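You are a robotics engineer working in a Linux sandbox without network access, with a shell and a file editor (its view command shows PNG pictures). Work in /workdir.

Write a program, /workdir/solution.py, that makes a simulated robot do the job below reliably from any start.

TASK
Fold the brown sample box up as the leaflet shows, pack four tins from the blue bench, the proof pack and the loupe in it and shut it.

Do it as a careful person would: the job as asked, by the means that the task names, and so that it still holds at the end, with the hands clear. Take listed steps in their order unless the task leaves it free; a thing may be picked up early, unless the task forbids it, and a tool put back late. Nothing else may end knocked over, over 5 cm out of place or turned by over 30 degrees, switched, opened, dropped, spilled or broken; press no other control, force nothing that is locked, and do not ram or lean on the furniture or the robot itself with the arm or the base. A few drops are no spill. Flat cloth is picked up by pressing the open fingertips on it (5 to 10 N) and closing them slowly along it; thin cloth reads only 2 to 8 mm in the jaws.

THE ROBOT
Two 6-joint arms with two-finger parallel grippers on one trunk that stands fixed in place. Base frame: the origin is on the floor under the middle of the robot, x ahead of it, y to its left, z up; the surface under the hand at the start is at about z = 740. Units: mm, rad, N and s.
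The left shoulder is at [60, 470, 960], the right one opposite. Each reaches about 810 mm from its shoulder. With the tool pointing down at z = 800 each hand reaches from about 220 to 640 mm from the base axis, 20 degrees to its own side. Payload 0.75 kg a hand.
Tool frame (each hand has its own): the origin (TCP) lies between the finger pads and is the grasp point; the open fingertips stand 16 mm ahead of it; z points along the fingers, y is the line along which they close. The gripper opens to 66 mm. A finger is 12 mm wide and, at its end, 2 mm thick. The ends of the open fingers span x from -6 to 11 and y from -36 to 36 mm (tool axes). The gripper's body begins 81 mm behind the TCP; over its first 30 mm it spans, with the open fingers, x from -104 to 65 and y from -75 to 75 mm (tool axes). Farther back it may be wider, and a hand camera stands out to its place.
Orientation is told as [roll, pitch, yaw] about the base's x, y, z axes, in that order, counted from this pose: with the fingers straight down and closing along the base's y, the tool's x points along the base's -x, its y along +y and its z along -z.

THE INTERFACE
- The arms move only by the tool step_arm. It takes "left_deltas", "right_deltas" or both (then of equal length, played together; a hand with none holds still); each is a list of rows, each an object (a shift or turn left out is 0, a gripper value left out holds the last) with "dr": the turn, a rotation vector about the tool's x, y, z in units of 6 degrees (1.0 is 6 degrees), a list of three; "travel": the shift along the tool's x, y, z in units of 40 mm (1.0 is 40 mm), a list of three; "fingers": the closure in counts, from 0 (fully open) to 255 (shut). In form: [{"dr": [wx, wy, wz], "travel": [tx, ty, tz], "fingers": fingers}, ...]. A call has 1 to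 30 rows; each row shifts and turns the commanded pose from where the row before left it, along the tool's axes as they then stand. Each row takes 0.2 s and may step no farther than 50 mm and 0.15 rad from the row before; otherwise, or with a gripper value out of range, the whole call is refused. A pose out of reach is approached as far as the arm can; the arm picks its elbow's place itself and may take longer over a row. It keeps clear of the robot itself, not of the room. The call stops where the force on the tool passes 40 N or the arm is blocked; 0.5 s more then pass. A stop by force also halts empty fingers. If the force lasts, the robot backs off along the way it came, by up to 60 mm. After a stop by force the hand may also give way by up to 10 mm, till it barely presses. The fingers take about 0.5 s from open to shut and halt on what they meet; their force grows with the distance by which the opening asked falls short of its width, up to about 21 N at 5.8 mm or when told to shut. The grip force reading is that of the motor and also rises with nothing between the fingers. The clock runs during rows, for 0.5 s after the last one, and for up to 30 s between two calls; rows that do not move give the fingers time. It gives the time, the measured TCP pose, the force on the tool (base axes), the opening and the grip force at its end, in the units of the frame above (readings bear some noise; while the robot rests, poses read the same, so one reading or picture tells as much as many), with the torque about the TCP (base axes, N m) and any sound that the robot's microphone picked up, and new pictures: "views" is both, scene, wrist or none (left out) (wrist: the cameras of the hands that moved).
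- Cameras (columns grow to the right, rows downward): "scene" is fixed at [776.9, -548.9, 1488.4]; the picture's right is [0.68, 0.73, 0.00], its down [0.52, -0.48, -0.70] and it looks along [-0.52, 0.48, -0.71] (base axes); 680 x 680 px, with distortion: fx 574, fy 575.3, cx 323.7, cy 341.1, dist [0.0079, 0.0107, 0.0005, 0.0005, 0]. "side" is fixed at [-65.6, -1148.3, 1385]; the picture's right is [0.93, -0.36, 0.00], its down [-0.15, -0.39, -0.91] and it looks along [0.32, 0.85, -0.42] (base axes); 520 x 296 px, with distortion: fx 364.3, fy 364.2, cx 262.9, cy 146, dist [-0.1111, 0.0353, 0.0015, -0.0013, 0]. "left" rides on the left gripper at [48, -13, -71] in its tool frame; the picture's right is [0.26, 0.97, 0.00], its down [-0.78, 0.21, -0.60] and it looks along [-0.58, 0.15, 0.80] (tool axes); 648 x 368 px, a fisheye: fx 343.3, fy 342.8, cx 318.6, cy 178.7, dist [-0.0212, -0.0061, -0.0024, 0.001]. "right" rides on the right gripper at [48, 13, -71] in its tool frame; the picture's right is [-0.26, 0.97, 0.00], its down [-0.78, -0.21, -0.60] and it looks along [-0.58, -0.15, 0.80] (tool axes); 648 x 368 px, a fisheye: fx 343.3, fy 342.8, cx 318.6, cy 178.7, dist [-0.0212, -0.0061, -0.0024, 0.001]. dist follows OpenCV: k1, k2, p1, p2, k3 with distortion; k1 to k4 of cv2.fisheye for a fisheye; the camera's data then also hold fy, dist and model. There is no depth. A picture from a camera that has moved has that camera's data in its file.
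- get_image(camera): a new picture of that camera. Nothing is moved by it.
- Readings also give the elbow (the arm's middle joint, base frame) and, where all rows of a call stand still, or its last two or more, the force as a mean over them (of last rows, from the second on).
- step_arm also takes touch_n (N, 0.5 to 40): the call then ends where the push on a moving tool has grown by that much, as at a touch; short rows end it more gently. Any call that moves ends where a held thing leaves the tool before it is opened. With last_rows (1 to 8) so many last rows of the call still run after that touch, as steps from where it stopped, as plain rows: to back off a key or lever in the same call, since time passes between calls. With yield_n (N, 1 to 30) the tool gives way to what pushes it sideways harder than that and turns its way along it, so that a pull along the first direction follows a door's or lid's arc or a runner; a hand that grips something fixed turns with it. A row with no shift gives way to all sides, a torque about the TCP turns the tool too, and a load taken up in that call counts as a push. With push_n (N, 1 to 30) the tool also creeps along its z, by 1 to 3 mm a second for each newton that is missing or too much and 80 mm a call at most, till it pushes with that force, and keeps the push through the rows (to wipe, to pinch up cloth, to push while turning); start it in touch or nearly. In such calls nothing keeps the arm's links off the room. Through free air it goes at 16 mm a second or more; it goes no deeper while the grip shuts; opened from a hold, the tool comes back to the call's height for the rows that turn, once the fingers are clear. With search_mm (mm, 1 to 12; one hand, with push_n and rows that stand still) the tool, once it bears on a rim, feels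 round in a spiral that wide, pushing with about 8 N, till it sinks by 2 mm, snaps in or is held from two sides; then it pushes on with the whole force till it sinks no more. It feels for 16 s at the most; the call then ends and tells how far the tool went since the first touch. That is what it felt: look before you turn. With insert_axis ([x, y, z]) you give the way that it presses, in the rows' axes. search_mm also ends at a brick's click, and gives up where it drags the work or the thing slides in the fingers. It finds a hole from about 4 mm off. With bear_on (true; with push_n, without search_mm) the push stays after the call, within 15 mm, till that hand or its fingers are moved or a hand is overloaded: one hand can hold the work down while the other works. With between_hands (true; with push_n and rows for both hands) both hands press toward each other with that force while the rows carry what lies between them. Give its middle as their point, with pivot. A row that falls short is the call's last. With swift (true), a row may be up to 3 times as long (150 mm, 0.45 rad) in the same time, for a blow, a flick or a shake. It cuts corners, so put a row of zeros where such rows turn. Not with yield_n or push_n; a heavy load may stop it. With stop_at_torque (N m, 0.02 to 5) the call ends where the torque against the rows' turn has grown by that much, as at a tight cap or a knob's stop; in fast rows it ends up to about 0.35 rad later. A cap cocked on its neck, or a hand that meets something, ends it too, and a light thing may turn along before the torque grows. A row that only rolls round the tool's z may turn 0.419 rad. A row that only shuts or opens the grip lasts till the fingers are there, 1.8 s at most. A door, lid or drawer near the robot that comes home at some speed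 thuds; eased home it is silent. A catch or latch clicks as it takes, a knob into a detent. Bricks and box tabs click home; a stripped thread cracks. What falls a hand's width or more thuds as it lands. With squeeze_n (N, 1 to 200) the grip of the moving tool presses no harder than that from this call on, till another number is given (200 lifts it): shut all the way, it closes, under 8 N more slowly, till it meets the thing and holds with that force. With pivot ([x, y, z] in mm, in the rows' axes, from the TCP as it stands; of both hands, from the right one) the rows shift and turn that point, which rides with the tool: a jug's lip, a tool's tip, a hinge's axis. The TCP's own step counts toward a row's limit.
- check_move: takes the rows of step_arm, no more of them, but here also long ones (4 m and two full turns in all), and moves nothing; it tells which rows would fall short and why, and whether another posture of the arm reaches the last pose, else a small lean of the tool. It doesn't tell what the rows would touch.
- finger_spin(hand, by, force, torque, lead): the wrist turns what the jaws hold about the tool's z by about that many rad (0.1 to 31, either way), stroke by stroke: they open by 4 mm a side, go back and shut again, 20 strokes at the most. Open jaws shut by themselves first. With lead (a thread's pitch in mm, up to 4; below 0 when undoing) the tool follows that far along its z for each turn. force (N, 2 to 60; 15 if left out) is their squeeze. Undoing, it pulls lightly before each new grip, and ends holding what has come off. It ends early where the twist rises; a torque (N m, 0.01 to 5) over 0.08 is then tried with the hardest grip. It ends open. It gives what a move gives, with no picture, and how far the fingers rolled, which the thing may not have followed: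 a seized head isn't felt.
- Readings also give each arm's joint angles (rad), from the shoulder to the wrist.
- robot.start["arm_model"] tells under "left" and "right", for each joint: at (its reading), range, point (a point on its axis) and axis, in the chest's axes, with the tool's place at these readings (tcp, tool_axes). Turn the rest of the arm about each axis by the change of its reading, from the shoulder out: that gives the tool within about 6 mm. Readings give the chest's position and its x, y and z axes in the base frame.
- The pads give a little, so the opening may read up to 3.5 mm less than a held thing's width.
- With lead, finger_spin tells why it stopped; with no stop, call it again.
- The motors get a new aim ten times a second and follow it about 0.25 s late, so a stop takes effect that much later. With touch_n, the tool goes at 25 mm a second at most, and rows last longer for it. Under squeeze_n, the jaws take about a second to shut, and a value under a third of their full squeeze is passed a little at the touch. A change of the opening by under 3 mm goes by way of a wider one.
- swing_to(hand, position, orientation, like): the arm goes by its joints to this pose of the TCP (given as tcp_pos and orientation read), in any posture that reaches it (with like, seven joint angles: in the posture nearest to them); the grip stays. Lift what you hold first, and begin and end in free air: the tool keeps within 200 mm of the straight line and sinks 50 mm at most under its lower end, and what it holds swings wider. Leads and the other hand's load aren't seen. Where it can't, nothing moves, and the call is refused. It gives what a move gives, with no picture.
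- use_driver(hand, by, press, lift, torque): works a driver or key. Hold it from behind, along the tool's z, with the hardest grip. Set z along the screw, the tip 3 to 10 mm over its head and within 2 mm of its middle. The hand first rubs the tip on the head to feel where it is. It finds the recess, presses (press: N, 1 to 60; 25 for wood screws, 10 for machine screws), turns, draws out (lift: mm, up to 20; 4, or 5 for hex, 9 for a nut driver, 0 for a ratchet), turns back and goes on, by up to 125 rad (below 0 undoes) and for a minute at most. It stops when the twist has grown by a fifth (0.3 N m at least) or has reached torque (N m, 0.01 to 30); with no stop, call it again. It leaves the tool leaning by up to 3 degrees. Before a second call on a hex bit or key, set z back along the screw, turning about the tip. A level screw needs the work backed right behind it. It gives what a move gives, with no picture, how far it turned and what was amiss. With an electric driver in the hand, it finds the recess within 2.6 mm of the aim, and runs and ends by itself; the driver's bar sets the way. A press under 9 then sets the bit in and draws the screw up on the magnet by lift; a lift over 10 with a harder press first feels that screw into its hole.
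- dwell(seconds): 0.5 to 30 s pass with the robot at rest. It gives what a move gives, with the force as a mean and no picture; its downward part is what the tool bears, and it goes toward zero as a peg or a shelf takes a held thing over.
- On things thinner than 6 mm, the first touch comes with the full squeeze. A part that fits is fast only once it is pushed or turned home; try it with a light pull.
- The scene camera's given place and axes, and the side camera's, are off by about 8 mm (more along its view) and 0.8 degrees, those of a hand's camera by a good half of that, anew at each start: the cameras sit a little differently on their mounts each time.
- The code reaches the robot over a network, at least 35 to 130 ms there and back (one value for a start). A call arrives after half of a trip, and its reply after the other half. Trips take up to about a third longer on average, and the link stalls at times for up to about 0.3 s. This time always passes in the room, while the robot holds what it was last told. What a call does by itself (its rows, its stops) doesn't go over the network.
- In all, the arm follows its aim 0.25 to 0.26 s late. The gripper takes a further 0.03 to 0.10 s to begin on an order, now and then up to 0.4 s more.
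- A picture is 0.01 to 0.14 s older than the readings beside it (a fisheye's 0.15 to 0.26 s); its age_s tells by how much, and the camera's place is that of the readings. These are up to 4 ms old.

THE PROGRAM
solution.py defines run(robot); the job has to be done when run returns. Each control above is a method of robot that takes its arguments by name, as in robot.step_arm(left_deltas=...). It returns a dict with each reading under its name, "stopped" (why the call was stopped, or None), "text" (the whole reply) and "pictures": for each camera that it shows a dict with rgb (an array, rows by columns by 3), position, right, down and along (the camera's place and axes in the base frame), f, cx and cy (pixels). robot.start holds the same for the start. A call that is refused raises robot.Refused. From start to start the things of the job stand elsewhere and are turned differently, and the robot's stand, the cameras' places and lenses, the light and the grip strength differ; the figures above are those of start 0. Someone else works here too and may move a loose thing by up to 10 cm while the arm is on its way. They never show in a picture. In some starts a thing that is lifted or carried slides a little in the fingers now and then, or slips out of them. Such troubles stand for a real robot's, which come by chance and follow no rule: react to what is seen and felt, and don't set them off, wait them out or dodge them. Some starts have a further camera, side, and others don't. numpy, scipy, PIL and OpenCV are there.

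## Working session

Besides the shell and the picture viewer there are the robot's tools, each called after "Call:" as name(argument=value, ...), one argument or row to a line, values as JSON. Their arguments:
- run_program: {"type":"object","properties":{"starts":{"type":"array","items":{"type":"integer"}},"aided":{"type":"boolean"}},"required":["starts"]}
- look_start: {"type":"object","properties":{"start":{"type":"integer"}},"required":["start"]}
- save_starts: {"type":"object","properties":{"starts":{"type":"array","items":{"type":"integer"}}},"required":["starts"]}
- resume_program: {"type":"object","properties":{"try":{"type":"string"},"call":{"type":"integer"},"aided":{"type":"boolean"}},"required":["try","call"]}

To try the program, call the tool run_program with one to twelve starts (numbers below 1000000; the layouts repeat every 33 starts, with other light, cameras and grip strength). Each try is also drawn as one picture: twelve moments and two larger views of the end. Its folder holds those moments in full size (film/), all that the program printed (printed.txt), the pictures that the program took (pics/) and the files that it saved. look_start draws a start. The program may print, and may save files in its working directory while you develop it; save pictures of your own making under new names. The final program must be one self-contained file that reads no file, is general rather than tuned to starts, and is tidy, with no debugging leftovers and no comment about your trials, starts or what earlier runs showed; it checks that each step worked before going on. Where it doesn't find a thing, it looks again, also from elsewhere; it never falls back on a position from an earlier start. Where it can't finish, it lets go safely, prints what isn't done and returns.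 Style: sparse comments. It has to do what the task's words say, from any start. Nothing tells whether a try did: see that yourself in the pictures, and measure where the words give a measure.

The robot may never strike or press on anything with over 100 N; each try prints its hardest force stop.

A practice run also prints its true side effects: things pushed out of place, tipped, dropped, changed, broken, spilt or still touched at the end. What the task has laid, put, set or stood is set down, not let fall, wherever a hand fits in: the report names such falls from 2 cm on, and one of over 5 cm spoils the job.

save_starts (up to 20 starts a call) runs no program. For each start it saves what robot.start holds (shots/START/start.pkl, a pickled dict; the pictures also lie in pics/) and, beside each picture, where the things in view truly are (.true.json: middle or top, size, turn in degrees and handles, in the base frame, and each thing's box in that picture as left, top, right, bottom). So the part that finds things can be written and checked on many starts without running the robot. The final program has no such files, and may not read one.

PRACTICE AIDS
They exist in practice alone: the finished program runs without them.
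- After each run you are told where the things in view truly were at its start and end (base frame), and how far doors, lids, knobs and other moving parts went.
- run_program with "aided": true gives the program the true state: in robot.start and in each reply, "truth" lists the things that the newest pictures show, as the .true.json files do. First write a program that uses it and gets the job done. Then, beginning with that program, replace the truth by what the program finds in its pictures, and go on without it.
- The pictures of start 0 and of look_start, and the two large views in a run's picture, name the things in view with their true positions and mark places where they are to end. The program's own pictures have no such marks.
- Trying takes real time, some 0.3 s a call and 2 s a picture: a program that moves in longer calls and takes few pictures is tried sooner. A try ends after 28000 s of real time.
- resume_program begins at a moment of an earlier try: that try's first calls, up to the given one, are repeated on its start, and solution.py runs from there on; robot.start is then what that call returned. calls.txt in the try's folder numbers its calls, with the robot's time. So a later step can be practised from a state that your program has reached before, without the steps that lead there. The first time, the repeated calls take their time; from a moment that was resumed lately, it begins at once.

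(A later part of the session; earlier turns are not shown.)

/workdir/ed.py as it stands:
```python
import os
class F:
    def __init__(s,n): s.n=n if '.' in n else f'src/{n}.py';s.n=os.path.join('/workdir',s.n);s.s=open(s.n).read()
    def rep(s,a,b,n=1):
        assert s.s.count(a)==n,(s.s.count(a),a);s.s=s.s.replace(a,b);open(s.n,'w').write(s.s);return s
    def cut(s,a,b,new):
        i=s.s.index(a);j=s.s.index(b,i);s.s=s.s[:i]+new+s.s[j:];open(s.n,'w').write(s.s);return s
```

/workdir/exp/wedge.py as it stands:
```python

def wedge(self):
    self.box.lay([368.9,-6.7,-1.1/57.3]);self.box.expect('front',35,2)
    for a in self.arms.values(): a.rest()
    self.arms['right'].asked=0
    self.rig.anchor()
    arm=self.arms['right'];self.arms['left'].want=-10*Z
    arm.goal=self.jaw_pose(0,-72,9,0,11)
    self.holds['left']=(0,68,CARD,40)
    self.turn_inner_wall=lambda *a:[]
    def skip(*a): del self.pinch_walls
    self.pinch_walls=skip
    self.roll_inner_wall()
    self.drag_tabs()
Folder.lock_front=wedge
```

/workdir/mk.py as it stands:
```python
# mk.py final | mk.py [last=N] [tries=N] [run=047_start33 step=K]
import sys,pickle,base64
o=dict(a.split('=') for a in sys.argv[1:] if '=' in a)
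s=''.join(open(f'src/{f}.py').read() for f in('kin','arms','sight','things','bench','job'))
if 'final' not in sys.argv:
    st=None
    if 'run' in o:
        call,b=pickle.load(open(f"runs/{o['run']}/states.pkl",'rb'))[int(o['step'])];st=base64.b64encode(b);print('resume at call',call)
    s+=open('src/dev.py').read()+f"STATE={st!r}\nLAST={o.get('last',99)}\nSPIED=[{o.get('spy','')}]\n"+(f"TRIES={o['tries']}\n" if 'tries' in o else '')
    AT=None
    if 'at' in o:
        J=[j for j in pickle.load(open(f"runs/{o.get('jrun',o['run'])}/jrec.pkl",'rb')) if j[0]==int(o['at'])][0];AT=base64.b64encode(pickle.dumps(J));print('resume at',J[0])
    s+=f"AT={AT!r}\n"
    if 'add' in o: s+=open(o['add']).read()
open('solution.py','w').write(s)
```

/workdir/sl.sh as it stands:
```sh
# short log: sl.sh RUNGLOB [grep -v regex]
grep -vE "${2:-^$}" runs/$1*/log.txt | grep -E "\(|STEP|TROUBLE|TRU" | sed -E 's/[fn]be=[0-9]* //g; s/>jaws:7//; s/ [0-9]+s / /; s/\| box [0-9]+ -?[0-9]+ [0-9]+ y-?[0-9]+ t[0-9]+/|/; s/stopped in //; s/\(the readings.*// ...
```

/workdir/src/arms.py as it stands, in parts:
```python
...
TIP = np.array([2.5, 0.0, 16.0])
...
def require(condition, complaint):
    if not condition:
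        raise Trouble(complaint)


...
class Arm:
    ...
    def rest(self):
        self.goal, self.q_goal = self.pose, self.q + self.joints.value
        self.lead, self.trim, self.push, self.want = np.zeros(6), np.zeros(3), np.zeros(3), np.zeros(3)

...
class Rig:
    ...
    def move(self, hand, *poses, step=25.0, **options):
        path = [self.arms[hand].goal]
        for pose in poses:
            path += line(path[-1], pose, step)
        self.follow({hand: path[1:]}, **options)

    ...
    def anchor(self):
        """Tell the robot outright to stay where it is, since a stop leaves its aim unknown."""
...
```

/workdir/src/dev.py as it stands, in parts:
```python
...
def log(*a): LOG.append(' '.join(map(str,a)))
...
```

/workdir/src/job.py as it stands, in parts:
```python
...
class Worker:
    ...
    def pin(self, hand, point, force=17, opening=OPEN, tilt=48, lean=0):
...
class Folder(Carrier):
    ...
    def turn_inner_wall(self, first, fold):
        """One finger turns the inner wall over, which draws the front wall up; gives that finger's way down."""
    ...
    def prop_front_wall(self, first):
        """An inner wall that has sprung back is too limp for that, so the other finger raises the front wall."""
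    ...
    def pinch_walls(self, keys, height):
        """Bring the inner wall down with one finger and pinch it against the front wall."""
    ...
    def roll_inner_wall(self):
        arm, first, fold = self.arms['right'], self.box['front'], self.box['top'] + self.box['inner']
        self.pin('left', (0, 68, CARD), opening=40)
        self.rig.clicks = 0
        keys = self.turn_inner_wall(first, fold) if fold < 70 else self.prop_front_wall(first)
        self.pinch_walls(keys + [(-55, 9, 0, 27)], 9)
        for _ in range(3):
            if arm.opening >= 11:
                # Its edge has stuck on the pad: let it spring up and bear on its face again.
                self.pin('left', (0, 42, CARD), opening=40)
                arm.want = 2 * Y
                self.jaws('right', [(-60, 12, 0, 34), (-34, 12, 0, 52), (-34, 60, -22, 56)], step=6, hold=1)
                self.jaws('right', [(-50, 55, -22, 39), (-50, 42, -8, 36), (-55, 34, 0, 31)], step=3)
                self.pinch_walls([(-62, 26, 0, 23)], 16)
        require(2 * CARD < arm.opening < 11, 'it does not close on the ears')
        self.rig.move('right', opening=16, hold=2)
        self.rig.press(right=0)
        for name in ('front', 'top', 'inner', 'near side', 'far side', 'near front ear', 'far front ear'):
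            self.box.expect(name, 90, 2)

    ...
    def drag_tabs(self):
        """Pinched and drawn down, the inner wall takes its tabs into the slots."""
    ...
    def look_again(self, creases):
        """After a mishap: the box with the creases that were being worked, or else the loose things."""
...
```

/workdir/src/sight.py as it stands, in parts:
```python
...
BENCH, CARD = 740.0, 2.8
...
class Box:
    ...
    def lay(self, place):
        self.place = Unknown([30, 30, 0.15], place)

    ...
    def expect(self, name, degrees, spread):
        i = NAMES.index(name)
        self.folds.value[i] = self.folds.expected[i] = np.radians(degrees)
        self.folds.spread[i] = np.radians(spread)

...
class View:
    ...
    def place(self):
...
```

```bash
cd /workdir; sh sl.sh 097
```

```text
STEP 9 roll the inner wall over call 277
278  L(1,57,7) e(-0.2,-0.1,-0.1) F(-1,1,0) w37.8 R(-4,-79,4) e(1.0,-0.6,0.1) F(8,12,-7) w21.2
280 pin:3>let_go:6 L(1,57,87) e(0.7,-1.0,0.2) F(8,-6,-7) w37.8 R(0,-77,9) e(-1.0,-1.8,-2.8) F(5,7,-6) w21.1 | ffe=90 front=89 inner=121 ns=90 top=38
281 roll_inner_wall:9>pin:5 L(-0,38,84) e(-1.9,-0.9,-0.9) F(-6,6,4) w37.8 | ffe=90 front=89 inner=121 ns=90 top=37
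282 roll_inner_wall:9>pin:7 L(-0,38,15) e(1.0,-2.6,3.9) F(-4,5,9) w37.8 | ffe=90 front=90 inner=124 ns=90 top=35
286 roll_inner_wall:9>pin:9 L(-0,38,7) e(5.1,-3.4,8.1) F(-3,3,16) w37.8 | back=2 ffe=90 front=90 inner=128 ns=92 top=32
287 roll_inner_wall:9>pin:10 L(-0,38,7) e(6.7,-0.4,0.7) F(-2,4,30) w37.8 | back=2 ffe=90 front=90 inner=128 ns=92 top=31
288 roll_inner_wall:11 R(0,-60,50) e(0.3,-4.5,-8.2) F(11,6,-10) w56.6 | ffe=90 front=90 inner=76 ns=90 top=44
289 roll_inner_wall:12 R(0,-70,34) e(2.2,-0.1,0.3) F(-8,-14,6) w34.1 | ffe=90 front=90 inner=76 ns=90 top=47
290 pinch_walls:4 R(-0,-73,26) e(-0.1,-5.6,-8.4) F(-5,-5,4) w23.3 | ffe=89 front=88 inner=92 ns=89 top=68
291 pinch_walls:6 L(-0,38,7) e(4.4,-1.7,-0.4) F(-1,1,1) w37.8 R(0,-77,16) e(0.8,-4.1,-0.5) F(-3,-2,-0) w17.1 STOP row 5 (right hand): the held thing left the tool; the co
292 roll_inner_wall:13>pinch_walls:7 R(0,-77,16) e(1.5,-3.4,-0.8) F(0,-2,13) w8.1 | ffe=90 front=90 inner=112 ns=88 top=68
296 roll_inner_wall:15 R(0,-77,16) e(0.9,-1.7,-2.9) F(2,1,4) w16.3 | ffe=90 front=89 inner=104 ns=88 top=68
297 roll_inner_wall:16 R(0,-77,16) e(0.6,-2.1,-3.0) F(-4,-4,1) w16.4 | ffe=90 front=89 inner=104 ns=88 top=68
298 drag_tabs:5 R(0,-78,20) e(0.2,-0.7,-1.1) F(-2,-0,4) w16.4 | ffe=90 front=89 inner=100 ns=88 top=69
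299 drag_tabs:6 R(0,-78,20) e(0.7,-1.7,-1.5) F(-5,-5,7) w8.2 | ffe=90 front=90 inner=111 ns=88 top=70
301 drag_tabs:9 R(0,-78,20) e(-1.6,-2.6,-13.0) F(6,8,18) w8.9 | ffe=90 front=90 inner=102 ns=89 top=78
302 drag_tabs:10 R(0,-78,20) e(-3.6,-3.3,-12.7) F(-0,1,-6) w8.7 | ffe=90 front=90 inner=102 ns=89 top=78
303 drag_tabs:11 R(0,-78,20) e(-2.7,-4.6,-12.5) F(1,4,-4) w14.7 | ffe=90 front=90 inner=101 ns=89 top=77
304 drag_tabs:5 R(0,-78,16) e(-1.1,-2.7,-3.4) F(-6,-6,4) w14.7 | ffe=90 front=90 inner=102 ns=89 top=77
305 drag_tabs:6 R(0,-78,16) e(-0.9,-2.9,-3.4) F(-6,-6,6) w8.2 | ffe=90 front=90 inner=103 ns=89 top=78
307 drag_tabs:9 R(0,-78,16) e(-2.2,-3.7,-13.7) F(2,4,20) w9.2 | ffe=90 front=90 inner=101 ns=89 top=79
308 drag_tabs:10 R(0,-78,16) e(-2.4,-3.9,-13.4) F(0,2,-6) w8.8 | ffe=90 front=90 inner=101 ns=89 top=79
309 drag_tabs:11 R(0,-78,16) e(-2.4,-4.9,-12.8) F(2,3,-2) w14.8 | ffe=90 front=90 inner=101 ns=89 top=78
310 drag_tabs:5 R(0,-78,22) e(1.8,-1.7,-1.8) F(-2,-2,4) w14.8 | ffe=90 front=90 inner=101 ns=89 top=78
311 drag_tabs:6 R(0,-78,22) e(2.3,-2.5,-2.0) F(-7,-9,6) w8.2 | ffe=90 front=90 inner=102 ns=89 top=78
313 drag_tabs:9 R(0,-78,22) e(-2.6,-3.7,-19.0) F(6,7,11) w8.9 HEARD click, click | ffe=90 front=90 inner=100 ns=89 top=81
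314 drag_tabs:10 R(0,-78,22) e(-4.6,-5.1,-18.7) F(3,5,-10) w8.9 | ffe=90 front=90 inner=100 ns=89 top=81
315 drag_tabs:11 R(0,-78,22) e(-1.5,-5.8,-15.6) F(7,8,-5) w14.8 | ffe=90 front=89 inner=99 ns=89 top=80
316 drag_tabs:12 R(0,-78,22) e(-1.7,-6.1,-15.3) F(3,4,-6) w38.0 | ffe=90 front=89 inner=99 ns=89 top=80
317 drag_tabs:13 R(0,-78,85) e(2.5,-1.9,-0.4) F(0,0,-6) w38.0 | ffe=90 front=90 inner=99 ns=89 top=80
```

```bash
cd /workdir && cat > /tmp/e.py <<'E'
from ed import F
j=F('job')
j.rep("self.pin('left', (0, 42, CARD), opening=40)","self.pin('left', (0, 45, CARD), opening=10)")
F('exp/wedge.py').rep("    self.box.lay([368.9,-6.7,-1.1/57.3]);","    l=self.arms['left'].pose;t=l[0]+l[1]@TIP;self.box.lay([t[0]-2,t[1]-62,self.box.place.value[2]]);log('BOX (',self.box.place.value);")
E
PYTHONPATH=. python3 /tmp/e.py; python3 mk.py run=088_start3321 step=9 last=10 tries=1 spy=9 add=exp/wedge.py
```

```text
resume at call 237
```

Call:
resume_program(
  try="087_start3321",
  call=247,
  aided=true,
)

```text
start 3321: the program ran to its end; ended at 617 s after 25 calls; force stops 0; side effects: ink box is still touched; ink box front is still touched; ink box roll is still touched; ink box inner is still touched; picture: runs/098_start3321/film.png
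truly, at the start (base frame, mm): brown sample box middle [460.0, -37.0, 741.0], turned -10.0 degrees; tin middle [620.0, 338.0, 749.0], turned 77.0 degrees; brown sample box inside top [460.0, -36.0, 743.0], turned -10.0 degrees; tin middle [432.0, 351.0, 749.0], turned -55.0 degrees; tin middle [618.0, -253.0, 749.0], turned -117.0 degrees; tin middle [433.0, -306.0, 749.0], turned -42.0 degrees; proof pack middle [590.0, -346.0, 749.0], turned 175.0 degrees; loupe middle [500.0, 316.0, 749.0], turned 173.0 degrees; brown sample box left front ear middle [324.0, -122.0, 741.0], turned to -0.0 degrees (shut 90.0, open 0.0); brown sample box left side middle [342.0, -17.0, 741.0], turned to 0.0 degrees (shut 90.0, open 0.0); brown sample box front wall middle [442.0, -140.0, 741.0], turned to -0.0 degrees (shut 90.0, open 0.0); brown sample box wall top middle [437.0, -165.0, 741.0], turned to -0.0 degrees (shut 90.0, open 0.0); brown sample box inner wall middle [433.0, -190.0, 741.0], turned to 0.0 degrees (shut 90.0, open 0.0); brown sample box left back ear middle [360.0, 85.0, 741.0], turned to 0.0 degrees (shut 90.0, open 0.0); brown sample box left lid wing middle [388.0, 185.0, 741.0], turned to 0.0 degrees (shut 90.0, open 0.0); brown sample box back wall middle [478.0, 65.0, 741.0], turned to -0.0 degrees (shut 90.0, open 0.0)
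truly, at the end (base frame, mm): brown sample box middle [372.0, -16.0, 741.0], turned -1.0 degrees; tin middle [620.0, 338.0, 749.0], turned 77.0 degrees; brown sample box inside top [372.0, -15.0, 743.0], turned -1.0 degrees; tin middle [432.0, 351.0, 749.0], turned -55.0 degrees; tin middle [618.0, -253.0, 749.0], turned -117.0 degrees; tin middle [433.0, -306.0, 749.0], turned -42.0 degrees; proof pack middle [590.0, -346.0, 749.0], turned 175.0 degrees; loupe middle [499.0, 351.0, 749.0], turned 172.0 degrees; brown sample box inner wall middle [370.0, -86.0, 782.0], turned to 119.8 degrees (shut 90.0, open 0.0); brown sample box front wall middle [370.0, -102.0, 764.0], turned to 80.7 degrees (shut 90.0, open 0.0); brown sample box wall top middle [370.0, -105.0, 789.0], turned to 7.6 degrees (shut 90.0, open 0.0); brown sample box back wall middle [374.0, 88.0, 742.0], turned to 2.4 degrees (shut 90.0, open 0.0); brown sample box right front ear middle [438.0, -97.0, 764.0], turned to 89.0 degrees (shut 90.0, open 0.0); brown sample box left back ear middle [302.0, 65.0, 764.0], turned to 85.9 degrees (shut 90.0, open 0.0); brown sample box left front ear middle [302.0, -94.0, 764.0], turned to 89.1 degrees (shut 90.0, open 0.0); brown sample box right back ear middle [444.0, 61.0, 764.0], turned to 87.5 degrees (shut 90.0, open 0.0)
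truly, parts that move: brown sample box left front ear turns from 90 (shut) to 0 (open) degrees: -0 at the start, -0 to 91 on the way, 89.1 at the end; brown sample box left side turns from 90 (shut) to 0 (open) degrees: 0 at the start, 0 to 0 on the way, 0 at the end; brown sample box front wall turns from 90 (shut) to 0 (open) degrees: -0 at the start, -0 to 86.5 on the way, 80.7 at the end; brown sample box wall top turns from 90 (shut) to 0 (open) degrees: -0 at the start, -0 to 77.7 on the way, 7.6 at the end; brown sample box inner wall turns from 90 (shut) to 0 (open) degrees: 0 at the start, 0 to 119.9 on the way, 119.8 at the end; brown sample box left back ear turns from 90 (shut) to 0 (open) degrees: 0 at the start, 0 to 85.9 on the way, 85.9 at the end; brown sample box left lid wing turns from 90 (shut) to 0 (open) degrees: 0 at the start, 0 to 0 on the way, 0 at the end; brown sample box back wall turns from 90 (shut) to 0 (open) degrees: -0 at the start, -0 to 6.7 on the way, 2.4 at the end
Attempt 1 to roll the inner wall over failed: it does not close on the ears
FAILED 9 roll the inner wall over
```

```bash
cd /workdir; sh sl.sh 098
```

```text
STEP 9 roll the inner wall over call 237
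BOX ( [368.02855455 -12.02192823  -0.02323898]
238  L(1,62,7) e(0.0,-0.2,0.1) F(-0,0,-0) w37.8 R(-6,-67,3) e(0.3,-1.0,0.1) F(9,13,-9) w28.8
240 pin:3>let_go:6 L(1,62,87) e(-0.9,-0.7,-0.7) F(5,-5,-7) w37.8 R(-0,-77,9) e(-0.4,-0.8,-1.8) F(10,11,-7) w28.8 | ffe=89 front=86 inner=98 nfe=89 top=48
241 roll_inner_wall:9>pin:5 L(-0,41,84) e(-0.8,-1.1,-0.6) F(-5,5,5) w9.9 | ffe=89 front=86 inner=98 nfe=89 top=48
242 roll_inner_wall:9>pin:7 L(-0,41,15) e(-0.9,-0.9,-0.6) F(-4,5,4) w9.9 | ffe=89 front=86 inner=99 nfe=89 top=48
246 roll_inner_wall:9>pin:9 L(-0,41,7) e(1.7,-1.9,4.8) F(-5,5,9) w9.9 | ffe=89 front=86 inner=106 nfe=89 top=41
247 roll_inner_wall:9>pin:10 L(-0,41,7) e(3.7,-0.3,0.4) F(-2,3,26) w9.9 | back=2 ffe=89 front=86 inner=111 nfe=89 top=36
248 roll_inner_wall:11 L!F(-4,5,30) R(-0,-60,50) e(1.0,-7.6,-11.0) F(11,6,-12) w56.3 | back=6 ffe=88 front=77 inner=62 nfe=89 top=38
249 roll_inner_wall:12 R(-0,-70,34) e(1.3,-5.6,-5.7) F(-9,-16,1) w36.2 | back=6 ffe=89 front=79 inner=100 nfe=89 top=28
250 pinch_walls:4 R(-0,-73,26) e(0.5,-5.3,-9.9) F(-0,1,1) w33.6 | back=3 ffe=89 front=82 inner=117 nfe=89 top=13
251 pinch_walls:6 L(-0,41,7) e(3.5,-0.3,-0.5) F(-1,-0,16) w9.9 R(-0,-77,16) e(0.4,-1.9,-3.3) F(4,6,9) w33.3 | back=2 ffe=89 front=82 inner=118 nfe=89 top=13
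252 roll_inner_wall:13>pinch_walls:7 R(-0,-77,16) e(0.4,-1.7,-3.9) F(4,5,6) w32.6 | back=2 ffe=89 front=83 inner=119 nfe=89 top=13
253 roll_inner_wall:11 R(-0,-60,50) e(2.9,-6.4,-8.4) F(11,6,-10) w56.6 | back=7 ffe=87 front=74 inner=69 nfe=88 top=31
254 roll_inner_wall:12 R(-0,-70,34) e(2.3,-4.8,-3.8) F(-7,-15,1) w35.8 | back=6 ffe=89 front=78 inner=104 nfe=89 top=24
255 pinch_walls:4 R(-0,-73,26) e(1.9,-4.3,-7.6) F(2,3,1) w33.6 | back=3 ffe=89 front=81 inner=119 nfe=89 top=10
256 pinch_walls:6 R(-0,-77,16) e(1.4,-1.3,-3.5) F(2,3,3) w33.3 | back=2 ffe=89 front=82 inner=120 nfe=89 top=10
257 roll_inner_wall:13>pinch_walls:7 R(-0,-77,16) e(1.4,-1.4,-4.0) F(2,3,4) w33.3 | back=2 ffe=89 front=82 inner=120 nfe=89 top=9
258 roll_inner_wall:11 R(-0,-60,50) e(2.7,-6.4,-7.2) F(11,5,-11) w56.3 | back=7 ffe=87 front=75 inner=71 nfe=89 top=28
259 roll_inner_wall:12 R(-0,-70,34) e(3.2,-4.6,-3.6) F(-8,-15,1) w35.8 | back=6 ffe=89 front=77 inner=109 nfe=89 top=16
260 pinch_walls:4 R(-0,-73,26) e(2.7,-3.8,-6.6) F(4,3,2) w34.2 | back=3 ffe=89 front=80 inner=119 nfe=89 top=8
261 pinch_walls:6 R(-0,-77,16) e(2.1,-0.8,-2.9) F(5,4,6) w34.2 | back=2 ffe=89 front=81 inner=120 nfe=89 top=8
262 roll_inner_wall:13>pinch_walls:7 R(-0,-77,16) e(2.1,-0.9,-2.9) F(4,6,6) w34.2 | back=2 ffe=89 front=81 inner=120 nfe=89 top=8
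  TROUBLE it does not close on the ears
```

```bash
cd /workdir; cat > /tmp/e.py <<'E'
from ed import F
j=F('job')
j.cut("    def pinch_walls(self","        require(2 * CARD < arm.opening < 11",'''    def roll_inner_wall(self):
        """Bring the inner wall down with a fingertip that stays on its face, and pinch it against the front wall."""
        arm, first, fold = self.arms['right'], self.box['front'], self.box['top'] + self.box['inner']
        self.pin('left', (0, 68, CARD), opening=40)
        self.rig.clicks = 0
        keys = self.turn_inner_wall(first, fold) if fold < 70 else self.prop_front_wall(first)
        for height, push in ((21, 5), (15, 7), (12, 10)):
            arm.want = -push * Z
            self.jaws('right', keys + [(-62, height, 0, 22)], step=3, hold=2)
            arm.want, self.arms['left'].want, keys = (2 - push) * Z, -10 * Z, []
            self.jaws('right', [(-72, height - 5, 0, 11)], step=2.5)
            self.rig.move('right', opening=0, hold=3)
            if not 11 <= arm.opening < 28:
                break
''')
j.rep('''(-46, 38, -9, 43), (-47, 26, -4, 38),
                (-53, 16, 0, 31)]''','''(-47, 38, -9, 42), (-50, 31, -4, 36),
                (-56, 25, 0, 28)]''')
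j.rep("return [(-55, 26, -4, 32)]","return [(-55, 29, -4, 31)]")
E
PYTHONPATH=. python3 /tmp/e.py; cat > exp/wedge.py <<'E'

def wedge(self):
    self.box.lay([368.9,-6.7+3,-1.1/57.3]);self.box.expect('front',35,2)
    for a in self.arms.values(): a.rest()
    self.rig.anchor()
    arm=self.arms['right'];self.arms['left'].want=-17*Z
    self.holds['left']=(0,68,CARD,40)
    jaws=self.jaws;n=[0]
    def skip(*a,**k):
        n[0]+=1
        if n[0]>2: jaws(*a,**k)
    self.jaws=skip;fly=self.rig.fly;self.rig.fly=lambda *a,**k:None
    self.roll_inner_wall()
    self.drag_tabs()
Folder.lock_front=wedge
E
python3 mk.py run=088_start3322 step=9 last=10 tries=1 spy=9 add=exp/wedge.py
```

```text
resume at call 277
```

Call:
resume_program(
  try="087_start3322",
  call=293,
  aided=true,
)

```text
start 3322: the program ran to its end; ended at 673 s after 22 calls; force stops 0; side effects: ink box is still touched; picture: runs/099_start3322/film.png
truly, at the start (base frame, mm): brown sample box middle [356.0, -171.0, 741.0], turned -8.0 degrees; tin middle [472.0, -370.0, 749.0], turned -177.0 degrees; brown sample box inside top [356.0, -170.0, 743.0], turned -8.0 degrees; tin middle [537.0, 209.0, 749.0], turned 0.0 degrees; tin middle [368.0, 218.0, 749.0], turned -88.0 degrees; tin middle [344.0, -429.0, 749.0], turned -59.0 degrees; proof pack middle [461.0, -458.0, 749.0], turned 10.0 degrees; loupe middle [372.0, 307.0, 749.0], turned -156.0 degrees; brown sample box right front ear middle [458.0, -294.0, 741.0], turned to -0.0 degrees (shut 90.0, open 0.0); brown sample box lid middle [386.0, 30.0, 741.0], turned to 0.0 degrees (shut 90.0, open 0.0); brown sample box left lid wing middle [278.0, 49.0, 741.0], turned to 0.0 degrees (shut 90.0, open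 0.0); brown sample box lid flap middle [400.0, 123.0, 741.0], turned to 0.0 degrees (shut 90.0, open 0.0); leaflet middle [664.0, -208.0, 873.0], turned -105.0 degrees; brown sample box inner wall middle [333.0, -325.0, 741.0], turned to 0.0 degrees (shut 90.0, open 0.0); brown sample box wall top middle [337.0, -300.0, 741.0], turned to -0.0 degrees (shut 90.0, open 0.0); brown sample box front wall middle [341.0, -274.0, 741.0], turned to -0.0 degrees (shut 90.0, open 0.0)
truly, at the end (base frame, mm): brown sample box middle [368.0, -2.0, 741.0], turned -1.0 degrees; tin middle [571.0, 204.0, 749.0], turned 0.0 degrees; brown sample box inside top [368.0, -1.0, 743.0], turned -1.0 degrees; tin middle [296.0, 349.0, 749.0], turned -88.0 degrees; tin middle [472.0, -370.0, 749.0], turned -177.0 degrees; tin middle [344.0, -429.0, 749.0], turned -59.0 degrees; proof pack middle [461.0, -458.0, 749.0], turned 10.0 degrees; loupe middle [514.0, 324.0, 749.0], turned -156.0 degrees; brown sample box back wall middle [370.0, 102.0, 742.0], turned to 0.2 degrees (shut 90.0, open 0.0); brown sample box wall top middle [367.0, -81.0, 787.0], turned to 81.2 degrees (shut 90.0, open 0.0); brown sample box right back ear middle [441.0, 76.0, 764.0], turned to 87.1 degrees (shut 90.0, open 0.0); brown sample box left back ear middle [298.0, 79.0, 764.0], turned to 85.7 degrees (shut 90.0, open 0.0); brown sample box inner wall middle [367.0, -77.0, 765.0], turned to 97.8 degrees (shut 90.0, open 0.0); brown sample box front wall middle [367.0, -84.0, 764.0], turned to 89.4 degrees (shut 90.0, open 0.0); brown sample box right front ear middle [436.0, -82.0, 765.0], turned to 89.6 degrees (shut 90.0, open 0.0); brown sample box left front ear middle [299.0, -80.0, 764.0], turned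 to 89.6 degrees (shut 90.0, open 0.0)
truly, parts that move: brown sample box right front ear turns from 90 (shut) to 0 (open) degrees: -0 at the start, -0 to 109 on the way, 89.6 at the end; brown sample box lid turns from 90 (shut) to 0 (open) degrees: 0 at the start, 0 to 0 on the way, 0 at the end; brown sample box left lid wing turns from 90 (shut) to 0 (open) degrees: 0 at the start, 0 to 0 on the way, 0 at the end; brown sample box lid flap turns from 90 (shut) to 0 (open) degrees: 0 at the start, 0 to 0 on the way, 0 at the end; brown sample box inner wall turns from 90 (shut) to 0 (open) degrees: 0 at the start, 0 to 109.6 on the way, 97.8 at the end; brown sample box wall top turns from 90 (shut) to 0 (open) degrees: -0 at the start, -0 to 97 on the way, 81.2 at the end; brown sample box front wall turns from 90 (shut) to 0 (open) degrees: -0 at the start, -0 to 91.2 on the way, 89.4 at the end; brown sample box back wall turns from 90 (shut) to 0 (open) degrees: 0.3 at the start, 0.1 to 0.3 on the way, 0.2 at the end
END OK 673 s
```

```bash
cd /workdir; sh sl.sh 099
```

```text
STEP 9 roll the inner wall over call 277
278  L(3,56,6) e(0.0,-0.4,0.2) F(-1,0,0) w37.8 R(2,-94,50) e(-0.1,0.5,-0.2) F(-7,-8,8) w65.6
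280 turn_inner_wall:10 L(3,56,6) e(1.3,0.0,0.1) F(-1,-0,19) w37.8 R(-0,-86,44) e(2.3,-1.5,-0.9) F(-7,-9,8) w65.5 | ffe=109 front=91 inner=8 nfe=105 top=74
281 roll_inner_wall:8 R(-0,-73,21) e(1.9,-2.0,-2.3) F(-1,-1,2) w25.1 STOP row 22 (right hand): the held thing left the tool; the comm | ffe=90 front=89 inner=55 nfe=90 to
282 roll_inner_wall:10 L(3,56,6) e(0.8,-0.2,0.3) F(3,-2,15) w37.8 R(-0,-77,16) e(2.6,1.5,2.7) F(7,7,12) w18.6 | ffe=90 front=89 inner=68 nfe=90 top=92
283 roll_inner_wall:11 R(-0,-77,16) e(2.7,1.4,2.8) F(5,6,11) w18.4 | ffe=90 front=89 inner=69 nfe=90 top=92
287 roll_inner_wall:8 R(-0,-73,15) e(0.1,-3.0,-4.5) F(-7,-10,10) w20.5 | ffe=90 front=89 inner=75 nfe=90 top=87
288 roll_inner_wall:10 R(-0,-77,10) e(0.5,-0.4,0.5) F(2,4,14) w16.1 | ffe=90 front=89 inner=92 nfe=90 top=77
289 roll_inner_wall:11 R(-0,-77,10) e(1.1,-2.8,-0.3) F(0,-0,12) w8.4 | ffe=90 front=90 inner=110 nfe=90 top=71
290 roll_inner_wall:15 R(-0,-77,10) e(-0.3,-4.9,-5.5) F(1,0,3) w16.4 | ffe=90 front=90 inner=108 nfe=90 top=70
291 roll_inner_wall:16 R(-0,-77,10) e(-0.2,-4.8,-5.6) F(-2,-2,-0) w16.4 | ffe=90 front=90 inner=108 nfe=90 top=70
292 drag_tabs:5 R(-0,-78,20) e(0.8,-2.9,-2.7) F(-2,-2,5) w16.4 | ffe=90 front=90 inner=108 nfe=90 top=70
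293 drag_tabs:6 R(-0,-78,20) e(0.5,-2.9,-3.0) F(-4,-4,4) w8.2 | ffe=90 front=90 inner=110 nfe=90 top=71
295 drag_tabs:9 R(-0,-78,20) e(-1.8,-3.7,-14.2) F(3,4,18) w8.9 HEARD click, click | ffe=90 front=90 inner=99 nfe=90 top=82
296 drag_tabs:10 R(-0,-78,20) e(-2.2,-3.6,-14.4) F(6,8,-1) w8.8 | ffe=90 front=90 inner=99 nfe=90 top=82
297 drag_tabs:11 R(-0,-78,20) e(-2.2,-4.8,-14.1) F(6,6,-6) w14.8 | ffe=90 front=89 inner=98 nfe=90 top=81
298 drag_tabs:12 R(-0,-78,20) e(-2.5,-5.4,-14.1) F(2,4,-4) w37.8 | ffe=90 front=89 inner=98 nfe=90 top=81
299 drag_tabs:13 R(-0,-78,85) e(2.4,-0.5,-0.6) F(1,1,-6) w37.8 | ffe=90 front=89 inner=98 nfe=90 top=81
```

```bash
cd /workdir && cat > /tmp/e.py <<'E'
from ed import F
j=F('job')
j.cut("        for height, push in ((21, 5)","            self.rig.move('right', opening=0, hold=3)\n            if not 11",'''        for v, z, push in ((-62, 17, 5), (-59, 12, 5), (-55, 9, 7), (-55, 9, 10)):
            arm.want = -push * Z
            self.jaws('right', keys + [(v, z, 0, v + 83)], step=3, hold=2)
            arm.want, self.arms['left'].want, keys = -2 * Z, -10 * Z, []
            self.jaws('right', [(-72, 9, 0, 11)], step=2.5)
''')
j.rep('''(-47, 38, -9, 42), (-50, 31, -4, 36),
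                (-56, 25, 0, 28)]''','''(-46, 38, -9, 43), (-49, 29, -4, 36),
                (-55, 22, 0, 29)]''')
j.rep("return [(-55, 29, -4, 31)]","return [(-55, 27, -4, 31)]")
F('exp/wedge.py').rep("-6.7+3","-6.7+6").rep("    self.drag_tabs()\n","")
E
PYTHONPATH=. python3 /tmp/e.py; python3 mk.py run=088_start3322 step=9 last=10 tries=1 spy=9 add=exp/wedge.py; sed -i 's/cut -c1-170/sed -E "s\/the held thing left[^|]*\/\/" | cut -c1-170/' sl.sh
```

```text
resume at call 277
```

Call:
resume_program(
  try="087_start3322",
  call=293,
  aided=true,
)

```text
start 3322: the program ran to its end; ended at 660 s after 14 calls; force stops 0; side effects: ink box is still touched; picture: runs/100_start3322/film.png
truly, at the start (base frame, mm): brown sample box middle [356.0, -171.0, 741.0], turned -8.0 degrees; tin middle [472.0, -370.0, 749.0], turned -177.0 degrees; brown sample box inside top [356.0, -170.0, 743.0], turned -8.0 degrees; tin middle [537.0, 209.0, 749.0], turned 0.0 degrees; tin middle [368.0, 218.0, 749.0], turned -88.0 degrees; tin middle [344.0, -429.0, 749.0], turned -59.0 degrees; proof pack middle [461.0, -458.0, 749.0], turned 10.0 degrees; loupe middle [372.0, 307.0, 749.0], turned -156.0 degrees; brown sample box right front ear middle [458.0, -294.0, 741.0], turned to -0.0 degrees (shut 90.0, open 0.0); brown sample box lid middle [386.0, 30.0, 741.0], turned to 0.0 degrees (shut 90.0, open 0.0); brown sample box left lid wing middle [278.0, 49.0, 741.0], turned to 0.0 degrees (shut 90.0, open 0.0); brown sample box lid flap middle [400.0, 123.0, 741.0], turned to 0.0 degrees (shut 90.0, open 0.0); leaflet middle [664.0, -208.0, 873.0], turned -105.0 degrees; brown sample box inner wall middle [333.0, -325.0, 741.0], turned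 to 0.0 degrees (shut 90.0, open 0.0); brown sample box wall top middle [337.0, -300.0, 741.0], turned to -0.0 degrees (shut 90.0, open 0.0); brown sample box front wall middle [341.0, -274.0, 741.0], turned to -0.0 degrees (shut 90.0, open 0.0)
truly, at the end (base frame, mm): brown sample box middle [370.0, 3.0, 741.0], turned 0.0 degrees; tin middle [571.0, 204.0, 749.0], turned 0.0 degrees; brown sample box inside top [370.0, 5.0, 743.0], turned 0.0 degrees; tin middle [296.0, 349.0, 749.0], turned -88.0 degrees; tin middle [472.0, -370.0, 749.0], turned -177.0 degrees; tin middle [344.0, -429.0, 749.0], turned -59.0 degrees; proof pack middle [461.0, -458.0, 749.0], turned 10.0 degrees; loupe middle [514.0, 324.0, 749.0], turned -156.0 degrees; brown sample box front wall middle [370.0, -79.0, 764.0], turned to 89.7 degrees (shut 90.0, open 0.0); brown sample box inner wall middle [370.0, -72.0, 767.0], turned to 108.6 degrees (shut 90.0, open 0.0); brown sample box wall top middle [370.0, -75.0, 788.0], turned to 69.7 degrees (shut 90.0, open 0.0); brown sample box back wall middle [370.0, 107.0, 742.0], turned to 0.2 degrees (shut 90.0, open 0.0); brown sample box right front ear middle [438.0, -75.0, 764.0], turned to 89.6 degrees (shut 90.0, open 0.0); brown sample box left front ear middle [302.0, -75.0, 764.0], turned to 89.6 degrees (shut 90.0, open 0.0); brown sample box right back ear middle [441.0, 82.0, 764.0], turned to 87.1 degrees (shut 90.0, open 0.0); brown sample box left back ear middle [299.0, 83.0, 764.0], turned to 85.7 degrees (shut 90.0, open 0.0)
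truly, parts that move: brown sample box right front ear turns from 90 (shut) to 0 (open) degrees: -0 at the start, -0 to 111.6 on the way, 89.6 at the end; brown sample box lid turns from 90 (shut) to 0 (open) degrees: 0 at the start, 0 to 0 on the way, 0 at the end; brown sample box left lid wing turns from 90 (shut) to 0 (open) degrees: 0 at the start, 0 to 0 on the way, 0 at the end; brown sample box lid flap turns from 90 (shut) to 0 (open) degrees: 0 at the start, 0 to 0 on the way, 0 at the end; brown sample box inner wall turns from 90 (shut) to 0 (open) degrees: 0 at the start, 0 to 109.8 on the way, 108.6 at the end; brown sample box wall top turns from 90 (shut) to 0 (open) degrees: -0 at the start, -0 to 95.5 on the way, 69.7 at the end; brown sample box front wall turns from 90 (shut) to 0 (open) degrees: -0 at the start, -0 to 91.7 on the way, 89.7 at the end; brown sample box back wall turns from 90 (shut) to 0 (open) degrees: 0.3 at the start, 0.1 to 0.3 on the way, 0.2 at the end
END OK 660 s
```

```bash
cd /workdir; sh sl.sh 100; cat > exp/again.py <<'E'

lock=Folder.lock_front
def again(self):
    for a in self.arms.values(): a.rest()
    self.rig.anchor()
    self.holds={'left':(0,68,CARD,40)}
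    self.look_again(['front','top','inner'])
    self.seat_tabs=lambda u:None
    lock(self)
Folder.lock_front=again
E
python3 mk.py run=088_start3321 step=9 last=10 tries=3 spy=9 add=exp/again.py
```

```text
STEP 9 roll the inner wall over call 277
278  L(3,53,6) e(0.0,-0.4,0.2) F(-1,0,0) w37.8 R(2,-97,50) e(-0.1,0.4,-0.2) F(-7,-8,8) w65.6
280 turn_inner_wall:10 L(3,53,6) e(2.1,0.2,-0.2) F(2,-1,23) w38.0 R(-0,-86,44) e(2.5,-4.2,-0.9) F(-10,-14,11) w65.0 | ffe=112 front=92 inner=9 nfe=108 top=72
281 roll_inner_wall:8 R(-0,-72,17) e(3.3,-4.8,2.0) F(-3,-2,1) w36.0 STOP row 23 (right hand): | ffe=90 front=88 inner=48 nfe=90 top=96
282 roll_inner_wall:10 L(3,53,6) e(1.8,0.5,0.1) F(-1,0,19) w37.8 R(-0,-77,9) e(4.4,0.1,9.4) F(-1,-2,24) w18.7 | ffe=90 front=89 inner=68 nfe=90 top=92
283 roll_inner_wall:11 R(-0,-77,9) e(4.4,0.1,9.4) F(-1,-3,25) w18.6 | ffe=90 front=89 inner=69 nfe=90 top=91
287 roll_inner_wall:8 R(-0,-71,12) e(-1.9,-3.7,-7.4) F(-7,-10,4) w24.2 | ffe=90 front=88 inner=76 nfe=90 top=84
288 roll_inner_wall:10 R(-0,-77,9) e(-1.5,-0.8,-4.7) F(8,9,-8) w12.9 | ffe=90 front=89 inner=104 nfe=90 top=71
289 roll_inner_wall:11 R(-0,-77,9) e(-1.1,-2.0,-4.4) F(5,7,-9) w8.1 | ffe=90 front=90 inner=110 nfe=90 top=70
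290 roll_inner_wall:15 R(-0,-77,9) e(0.2,-2.1,-3.1) F(9,11,-5) w16.1 | ffe=90 front=90 inner=109 nfe=90 top=70
291 roll_inner_wall:16 R(-0,-77,9) e(1.2,-1.4,-1.0) F(9,11,-6) w16.1 | ffe=90 front=90 inner=109 nfe=90 top=70
resume at call 237
```

Call:
resume_program(
  try="087_start3321",
  call=247,
  aided=true,
)

```text
start 3321: the program ran to its end; ended at 647 s after 37 calls; force stops 0; side effects: ink box is still touched; picture: runs/101_start3321/film.png
truly, at the start (base frame, mm): brown sample box middle [460.0, -37.0, 741.0], turned -10.0 degrees; tin middle [620.0, 338.0, 749.0], turned 77.0 degrees; brown sample box inside top [460.0, -36.0, 743.0], turned -10.0 degrees; tin middle [432.0, 351.0, 749.0], turned -55.0 degrees; tin middle [618.0, -253.0, 749.0], turned -117.0 degrees; tin middle [433.0, -306.0, 749.0], turned -42.0 degrees; proof pack middle [590.0, -346.0, 749.0], turned 175.0 degrees; loupe middle [500.0, 316.0, 749.0], turned 173.0 degrees; brown sample box left front ear middle [324.0, -122.0, 741.0], turned to -0.0 degrees (shut 90.0, open 0.0); brown sample box left side middle [342.0, -17.0, 741.0], turned to 0.0 degrees (shut 90.0, open 0.0); brown sample box front wall middle [442.0, -140.0, 741.0], turned to -0.0 degrees (shut 90.0, open 0.0); brown sample box wall top middle [437.0, -165.0, 741.0], turned to -0.0 degrees (shut 90.0, open 0.0); brown sample box inner wall middle [433.0, -190.0, 741.0], turned to 0.0 degrees (shut 90.0, open 0.0); brown sample box left back ear middle [360.0, 85.0, 741.0], turned to 0.0 degrees (shut 90.0, open 0.0); brown sample box left lid wing middle [388.0, 185.0, 741.0], turned to 0.0 degrees (shut 90.0, open 0.0); brown sample box back wall middle [478.0, 65.0,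 741.0], turned to -0.0 degrees (shut 90.0, open 0.0)
truly, at the end (base frame, mm): brown sample box middle [369.0, -6.0, 741.0], turned -1.0 degrees; tin middle [620.0, 338.0, 749.0], turned 77.0 degrees; brown sample box inside top [369.0, -5.0, 743.0], turned -1.0 degrees; tin middle [432.0, 351.0, 749.0], turned -55.0 degrees; tin middle [618.0, -253.0, 749.0], turned -117.0 degrees; tin middle [433.0, -306.0, 749.0], turned -42.0 degrees; proof pack middle [590.0, -346.0, 749.0], turned 175.0 degrees; loupe middle [499.0, 351.0, 749.0], turned 172.0 degrees; brown sample box back wall middle [371.0, 98.0, 742.0], turned to 1.4 degrees (shut 90.0, open 0.0); brown sample box right back ear middle [442.0, 72.0, 764.0], turned to 87.5 degrees (shut 90.0, open 0.0); brown sample box left back ear middle [299.0, 75.0, 764.0], turned to 85.9 degrees (shut 90.0, open 0.0); brown sample box right side middle [466.0, -8.0, 764.0], turned to 88.7 degrees (shut 90.0, open 0.0); brown sample box left side middle [272.0, -5.0, 764.0], turned to 88.7 degrees (shut 90.0, open 0.0); brown sample box lid middle [373.0, 197.0, 742.0], turned to -1.6 degrees (shut 90.0, open 0.0); brown sample box inner wall middle [368.0, -81.0, 766.0], turned to 99.1 degrees (shut 90.0, open 0.0); brown sample box wall top middle [367.0, -85.0, 787.0], turned to 79.8 degrees (shut 90.0, open 0.0)
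truly, parts that move: brown sample box left front ear turns from 90 (shut) to 0 (open) degrees: -0 at the start, -0 to 92 on the way, 89.6 at the end; brown sample box left side turns from 90 (shut) to 0 (open) degrees: 0 at the start, 0 to 88.7 on the way, 88.7 at the end; brown sample box front wall turns from 90 (shut) to 0 (open) degrees: -0 at the start, -0 to 90 on the way, 89.4 at the end; brown sample box wall top turns from 90 (shut) to 0 (open) degrees: -0 at the start, -0 to 80.5 on the way, 79.8 at the end; brown sample box inner wall turns from 90 (shut) to 0 (open) degrees: 0 at the start, 0 to 110.2 on the way, 99.1 at the end; brown sample box left back ear turns from 90 (shut) to 0 (open) degrees: 0 at the start, 0 to 85.9 on the way, 85.9 at the end; brown sample box left lid wing turns from 90 (shut) to 0 (open) degrees: 0 at the start, 0 to 1 on the way, 1 at the end; brown sample box back wall turns from 90 (shut) to 0 (open) degrees: -0 at the start, -0 to 2.7 on the way, 1.4 at the end
END OK 647 s
```

```bash
cd /workdir; sh sl.sh 101 "retreat|look:2|pin:"
```

```text
STEP 9 roll the inner wall over call 237
238  L(2,60,7) e(0.0,-0.2,0.1) F(-1,1,0) w37.8 R(-4,-69,3) e(0.3,-1.0,0.1) F(9,13,-9) w28.8
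  LOC (363.8,-10.2,-2.3) ffe=65 front=44 fs=80 inner=55 nfe=63 ns=86 top=39 mis 0.008 [178, 178, 72]
  TRU box 369 -6 741 y-1 t0 ffe=77 front=44 inner=49 top=42
254 roll_inner_wall:5>prop_front_wall:6 R(-0,-95,110) e(-0.8,-0.5,-2.0) F(-1,-2,3) w65.6 | ffe=77 front=44 inner=49 nfe=82 top=42
255 prop_front_wall:7 R(-0,-95,40) e(-0.8,0.7,-1.1) F(1,1,4) w65.6 | ffe=77 front=44 inner=49 nfe=82 top=42
259 prop_front_wall:10 R(-0,-76,49) e(-4.8,3.8,1.1) F(2,-2,3) w33.0 | back=3 ffe=91 front=87 inner=47 nfe=89 top=40
260 prop_front_wall:13 R(-0,-71,39) e(-4.0,2.2,-2.2) F(-9,-10,4) w32.3 | back=2 ffe=92 front=88 inner=63 nfe=92 top=52
261 roll_inner_wall:8 R(-0,-72,17) e(-1.2,-0.2,-4.3) F(-7,-8,4) w21.4 | back=2 ffe=89 front=88 inner=85 nfe=90 top=78
262 roll_inner_wall:10 L(0,64,7) e(4.2,0.2,-0.6) F(-3,1,16) w40.0 R(-0,-77,9) e(-1.2,2.3,1.9) F(-4,-4,11) w14.4 | back=2 ffe=90 front=89 inner=98 nfe=90 top=73
263 lock_front:-332>roll_inner_wall:11 R(-0,-77,9) e(-0.5,0.9,1.4) F(0,1,11) w8.3 | back=2 ffe=90 front=90 inner=110 nfe=90 top=70
264 lock_front:-332>roll_inner_wall:15 R(-0,-77,9) e(0.6,-1.0,-2.8) F(0,2,4) w16.6 | back=2 ffe=90 front=90 inner=108 nfe=90 top=70
265 lock_front:-332>roll_inner_wall:16 R(-0,-77,9) e(0.5,-1.1,-2.8) F(-4,-4,2) w16.6 | back=2 ffe=90 front=90 inner=108 nfe=90 top=70
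266 lock_front:-329>drag_tabs:5 R(-0,-78,20) e(0.8,-0.7,-0.7) F(-1,-0,4) w16.6 | ffe=90 front=90 inner=108 nfe=90 top=70
267 lock_front:-329>drag_tabs:6 R(-0,-78,20) e(0.4,-0.4,-0.9) F(-4,-4,5) w8.3 | ffe=90 front=90 inner=110 nfe=90 top=70
269 lock_front:-329>drag_tabs:9 R(-0,-78,20) e(-0.1,-0.6,-5.1) F(2,4,25) w8.6 HEARD click, click | ffe=90 front=90 inner=100 nfe=90 top=80
270 lock_front:-329>drag_tabs:10 R(-0,-78,20) e(-0.3,-0.6,-4.0) F(3,4,1) w8.6 | ffe=90 front=90 inner=100 nfe=90 top=80
271 lock_front:-329>drag_tabs:11 R(-0,-78,20) e(0.2,-1.6,-4.5) F(4,6,-0) w14.7 | ffe=90 front=89 inner=99 nfe=90 top=80
272 lock_front:-329>drag_tabs:12 R(-0,-78,20) e(0.4,-1.9,-4.5) F(0,0,-0) w37.8 | ffe=90 front=89 inner=99 nfe=90 top=80
273 lock_front:-329>drag_tabs:13 R(-0,-78,85) e(2.5,0.1,1.0) F(-0,1,-6) w37.8 | ffe=90 front=89 inner=99 nfe=90 top=80
  LOC (366.8,-10.9,-1.6) ffe=90 front=90 fs=90 inner=90 nfe=90 ns=90 top=90 mis 0.028 [166, 39]
  TRU box 369 -6 741 y-1 t0 fs=89 inner=99 ns=89 top=80
```

```bash
cd /workdir; cat > /tmp/e.py <<'E'
from ed import F
j=F('job')
j.rep("self.jaws('right', [(-72, 9, 0, 11)], step=2.5)","self.jaws('right', [(-72, max(z - 4, 9), 0, 11)], step=2.5)")
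E
PYTHONPATH=. python3 /tmp/e.py; python3 mk.py; cat exp/rec.py; ls runs | grep 079; cat exp/rec.py - > /tmp/k.py <<'E'
E
grep -n "pack\|^1[0-9][0-9][0-9] " runs/087_start3316/calls.txt | head -3; wc -l runs/087_start3316/calls.txt; ls runs/087_start3316/pics | tail -120 | tr '\n' ' '
```

```text
# offline: views of each locate of a dev run
import pickle,zlib,io,sys,glob,json
from PIL import Image
exec(''.join(open(f'src/{f}.py').read() for f in('kin','arms','sight','things','bench','job')))
class U(pickle.Unpickler):
    def persistent_load(s,n): return globals()[n]
def und(b): return U(io.BytesIO(zlib.decompress(b))).load()
def recs(d):
    S=pickle.load(open(d+'/states.pkl','rb'));st=und(S[max(S)][1])[2];files={}
    for f in sorted(glob.glob(d+'/pics/*.json')):
        if 'true' not in f: n,c=f.split('/')[-1][:-5].split('_');files.setdefault(int(n),{})[c]=(f[:-4]+'png',json.load(open(f))['position'])
    last=-1
    for call,a,k,box,pics,reply in pickle.load(open(d+'/rec.pkl','rb')):
        hs=[h for h in (a[0] if a else HANDS) if h in pics]
        n=[n for n in sorted(files) if n>last and n>=call and 'scene' in files[n] and all(h in files[n] and np.allclose(files[n][h][1],pics[h]['position'],atol=.06) for h in hs)]
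        if not n: continue
        last=n[0]
        for arm in st['arms'].values(): arm.read(reply)
        yield call,a,und(box),[View(st['cameras'][c],dict(pics[c],rgb=np.array(Image.open(files[last][c][0]).convert('RGB'))),st['arms'].get(c)) for c in hs+['scene']],reply
def show(v,box):
    im=np.array([[0,0,200],[90,90,90],[0,200,0]],np.uint8)[v.kind+1]//2+v.rgb//2
    for p in v.project(box.shape()[0]).round().astype(int): cv2.circle(im,tuple(map(int,p)),0,(255,0,0))
    u,w=v.project(box.point([0,40,0])).astype(int);return np.array(Image.fromarray(im).crop((u-170,w-140,u+170,w+140)))
def foreign(d,n,V,reply,arms):
    "views of picture number n of a final run d, with the calibration of dev views V"
    out=[]
    for v in V:
        c=v.hand[0] if v.hand else 'scene';j=json.load(open(f'{d}/pics/{n:03d}_{c}.json'))
        pic=dict(v.picture,**{k:j[k] for k in('position','right','down','along')},rgb=np.array(Image.open(f'{d}/pics/{n:03d}_{c}.png').convert('RGB')))
        if v.hand:
            a=arms[c];Rc=Rot.from_matrix(np.c_[j['right'],j['down'],j['along']]).as_matrix();T=Rc@v.given[1].T;s=v.hand[2]
            new=(np.array(j['position'])+T@(s[0]-v.given[0]),T@s[1]);a.q=a.q+inverse(c,*new,near=a.q)-inverse(c,*s,near=a.q);a.seen=new
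        out.append(View(v.camera,pic,arms.get(c)))
    return out
def armsof(d,reply):
    S=pickle.load(open(d+'/states.pkl','rb'));A=und(S[max(S)][1])[2]['arms']
    for a in A.values(): a.read(reply)
    return A
079_start297
079_start300
079_start303
079_start306
079_start309
079_start312
079_start315
079_start318
079_start321
079_start324
530 runs/087_start3316/calls.txt
511_left.json 511_left.png 511_right.json 511_right.png 514_left.json 514_left.png 526_left.json 526_left.png 526_right.json 526_right.png 526_scene.json 526_scene.png 527_left.json 527_left.png 527_scene.json 527_scene.png 528_left.json 528_left.png 528_right.json 528_right.png 529_left.json 529_left.png 529_right.json 529_right.png 529_scene.json 529_scene.png 530_left.json 530_left.png 530_right.json 530_right.png 531_left.json 531_left.png 531_right.json 531_right.png 532_left.json 532_left.png 532_right.json 532_right.png 532_scene.json 532_scene.png 533_left.json 533_left.png 533_right.json 533_right.png 540_left.json 540_left.png 540_right.json 540_right.png 540_scene.json 540_scene.png 541_right.json 541_right.png 541_scene.json 541_scene.png 542_left.json 542_left.png 542_right.json 542_right.png 543_left.json 543_left.png 543_right.json 543_right.png 543_scene.json 543_scene.png 544_left.json 544_left.png 544_right.json 544_right.png 545_left.json 545_left.png 545_right.json 545_right.png 546_left.json 546_left.png 546_right.json 546_right.png 546_scene.json 546_scene.png 547_left.json 547_left.png 547_right.json 547_right.png 554_left.json 554_left.png 554_right.json 554_right.png 554_scene.json 554_scene.png 555_left.json 555_left.png 555_scene.json 555_scene.png 556_left.json 556_left.png 556_right.json 556_right.png 557_left.json 557_left.png 557_right.json 557_right.png 557_scene.json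 557_scene.png 558_left.json 558_left.png 558_right.json 558_right.png 559_left.json 559_left.png 559_right.json 559_right.png 560_left.json 560_left.png 560_right.json 560_right.png 560_scene.json 560_scene.png 561_left.json 561_left.png 561_right.json 561_right.png 
```

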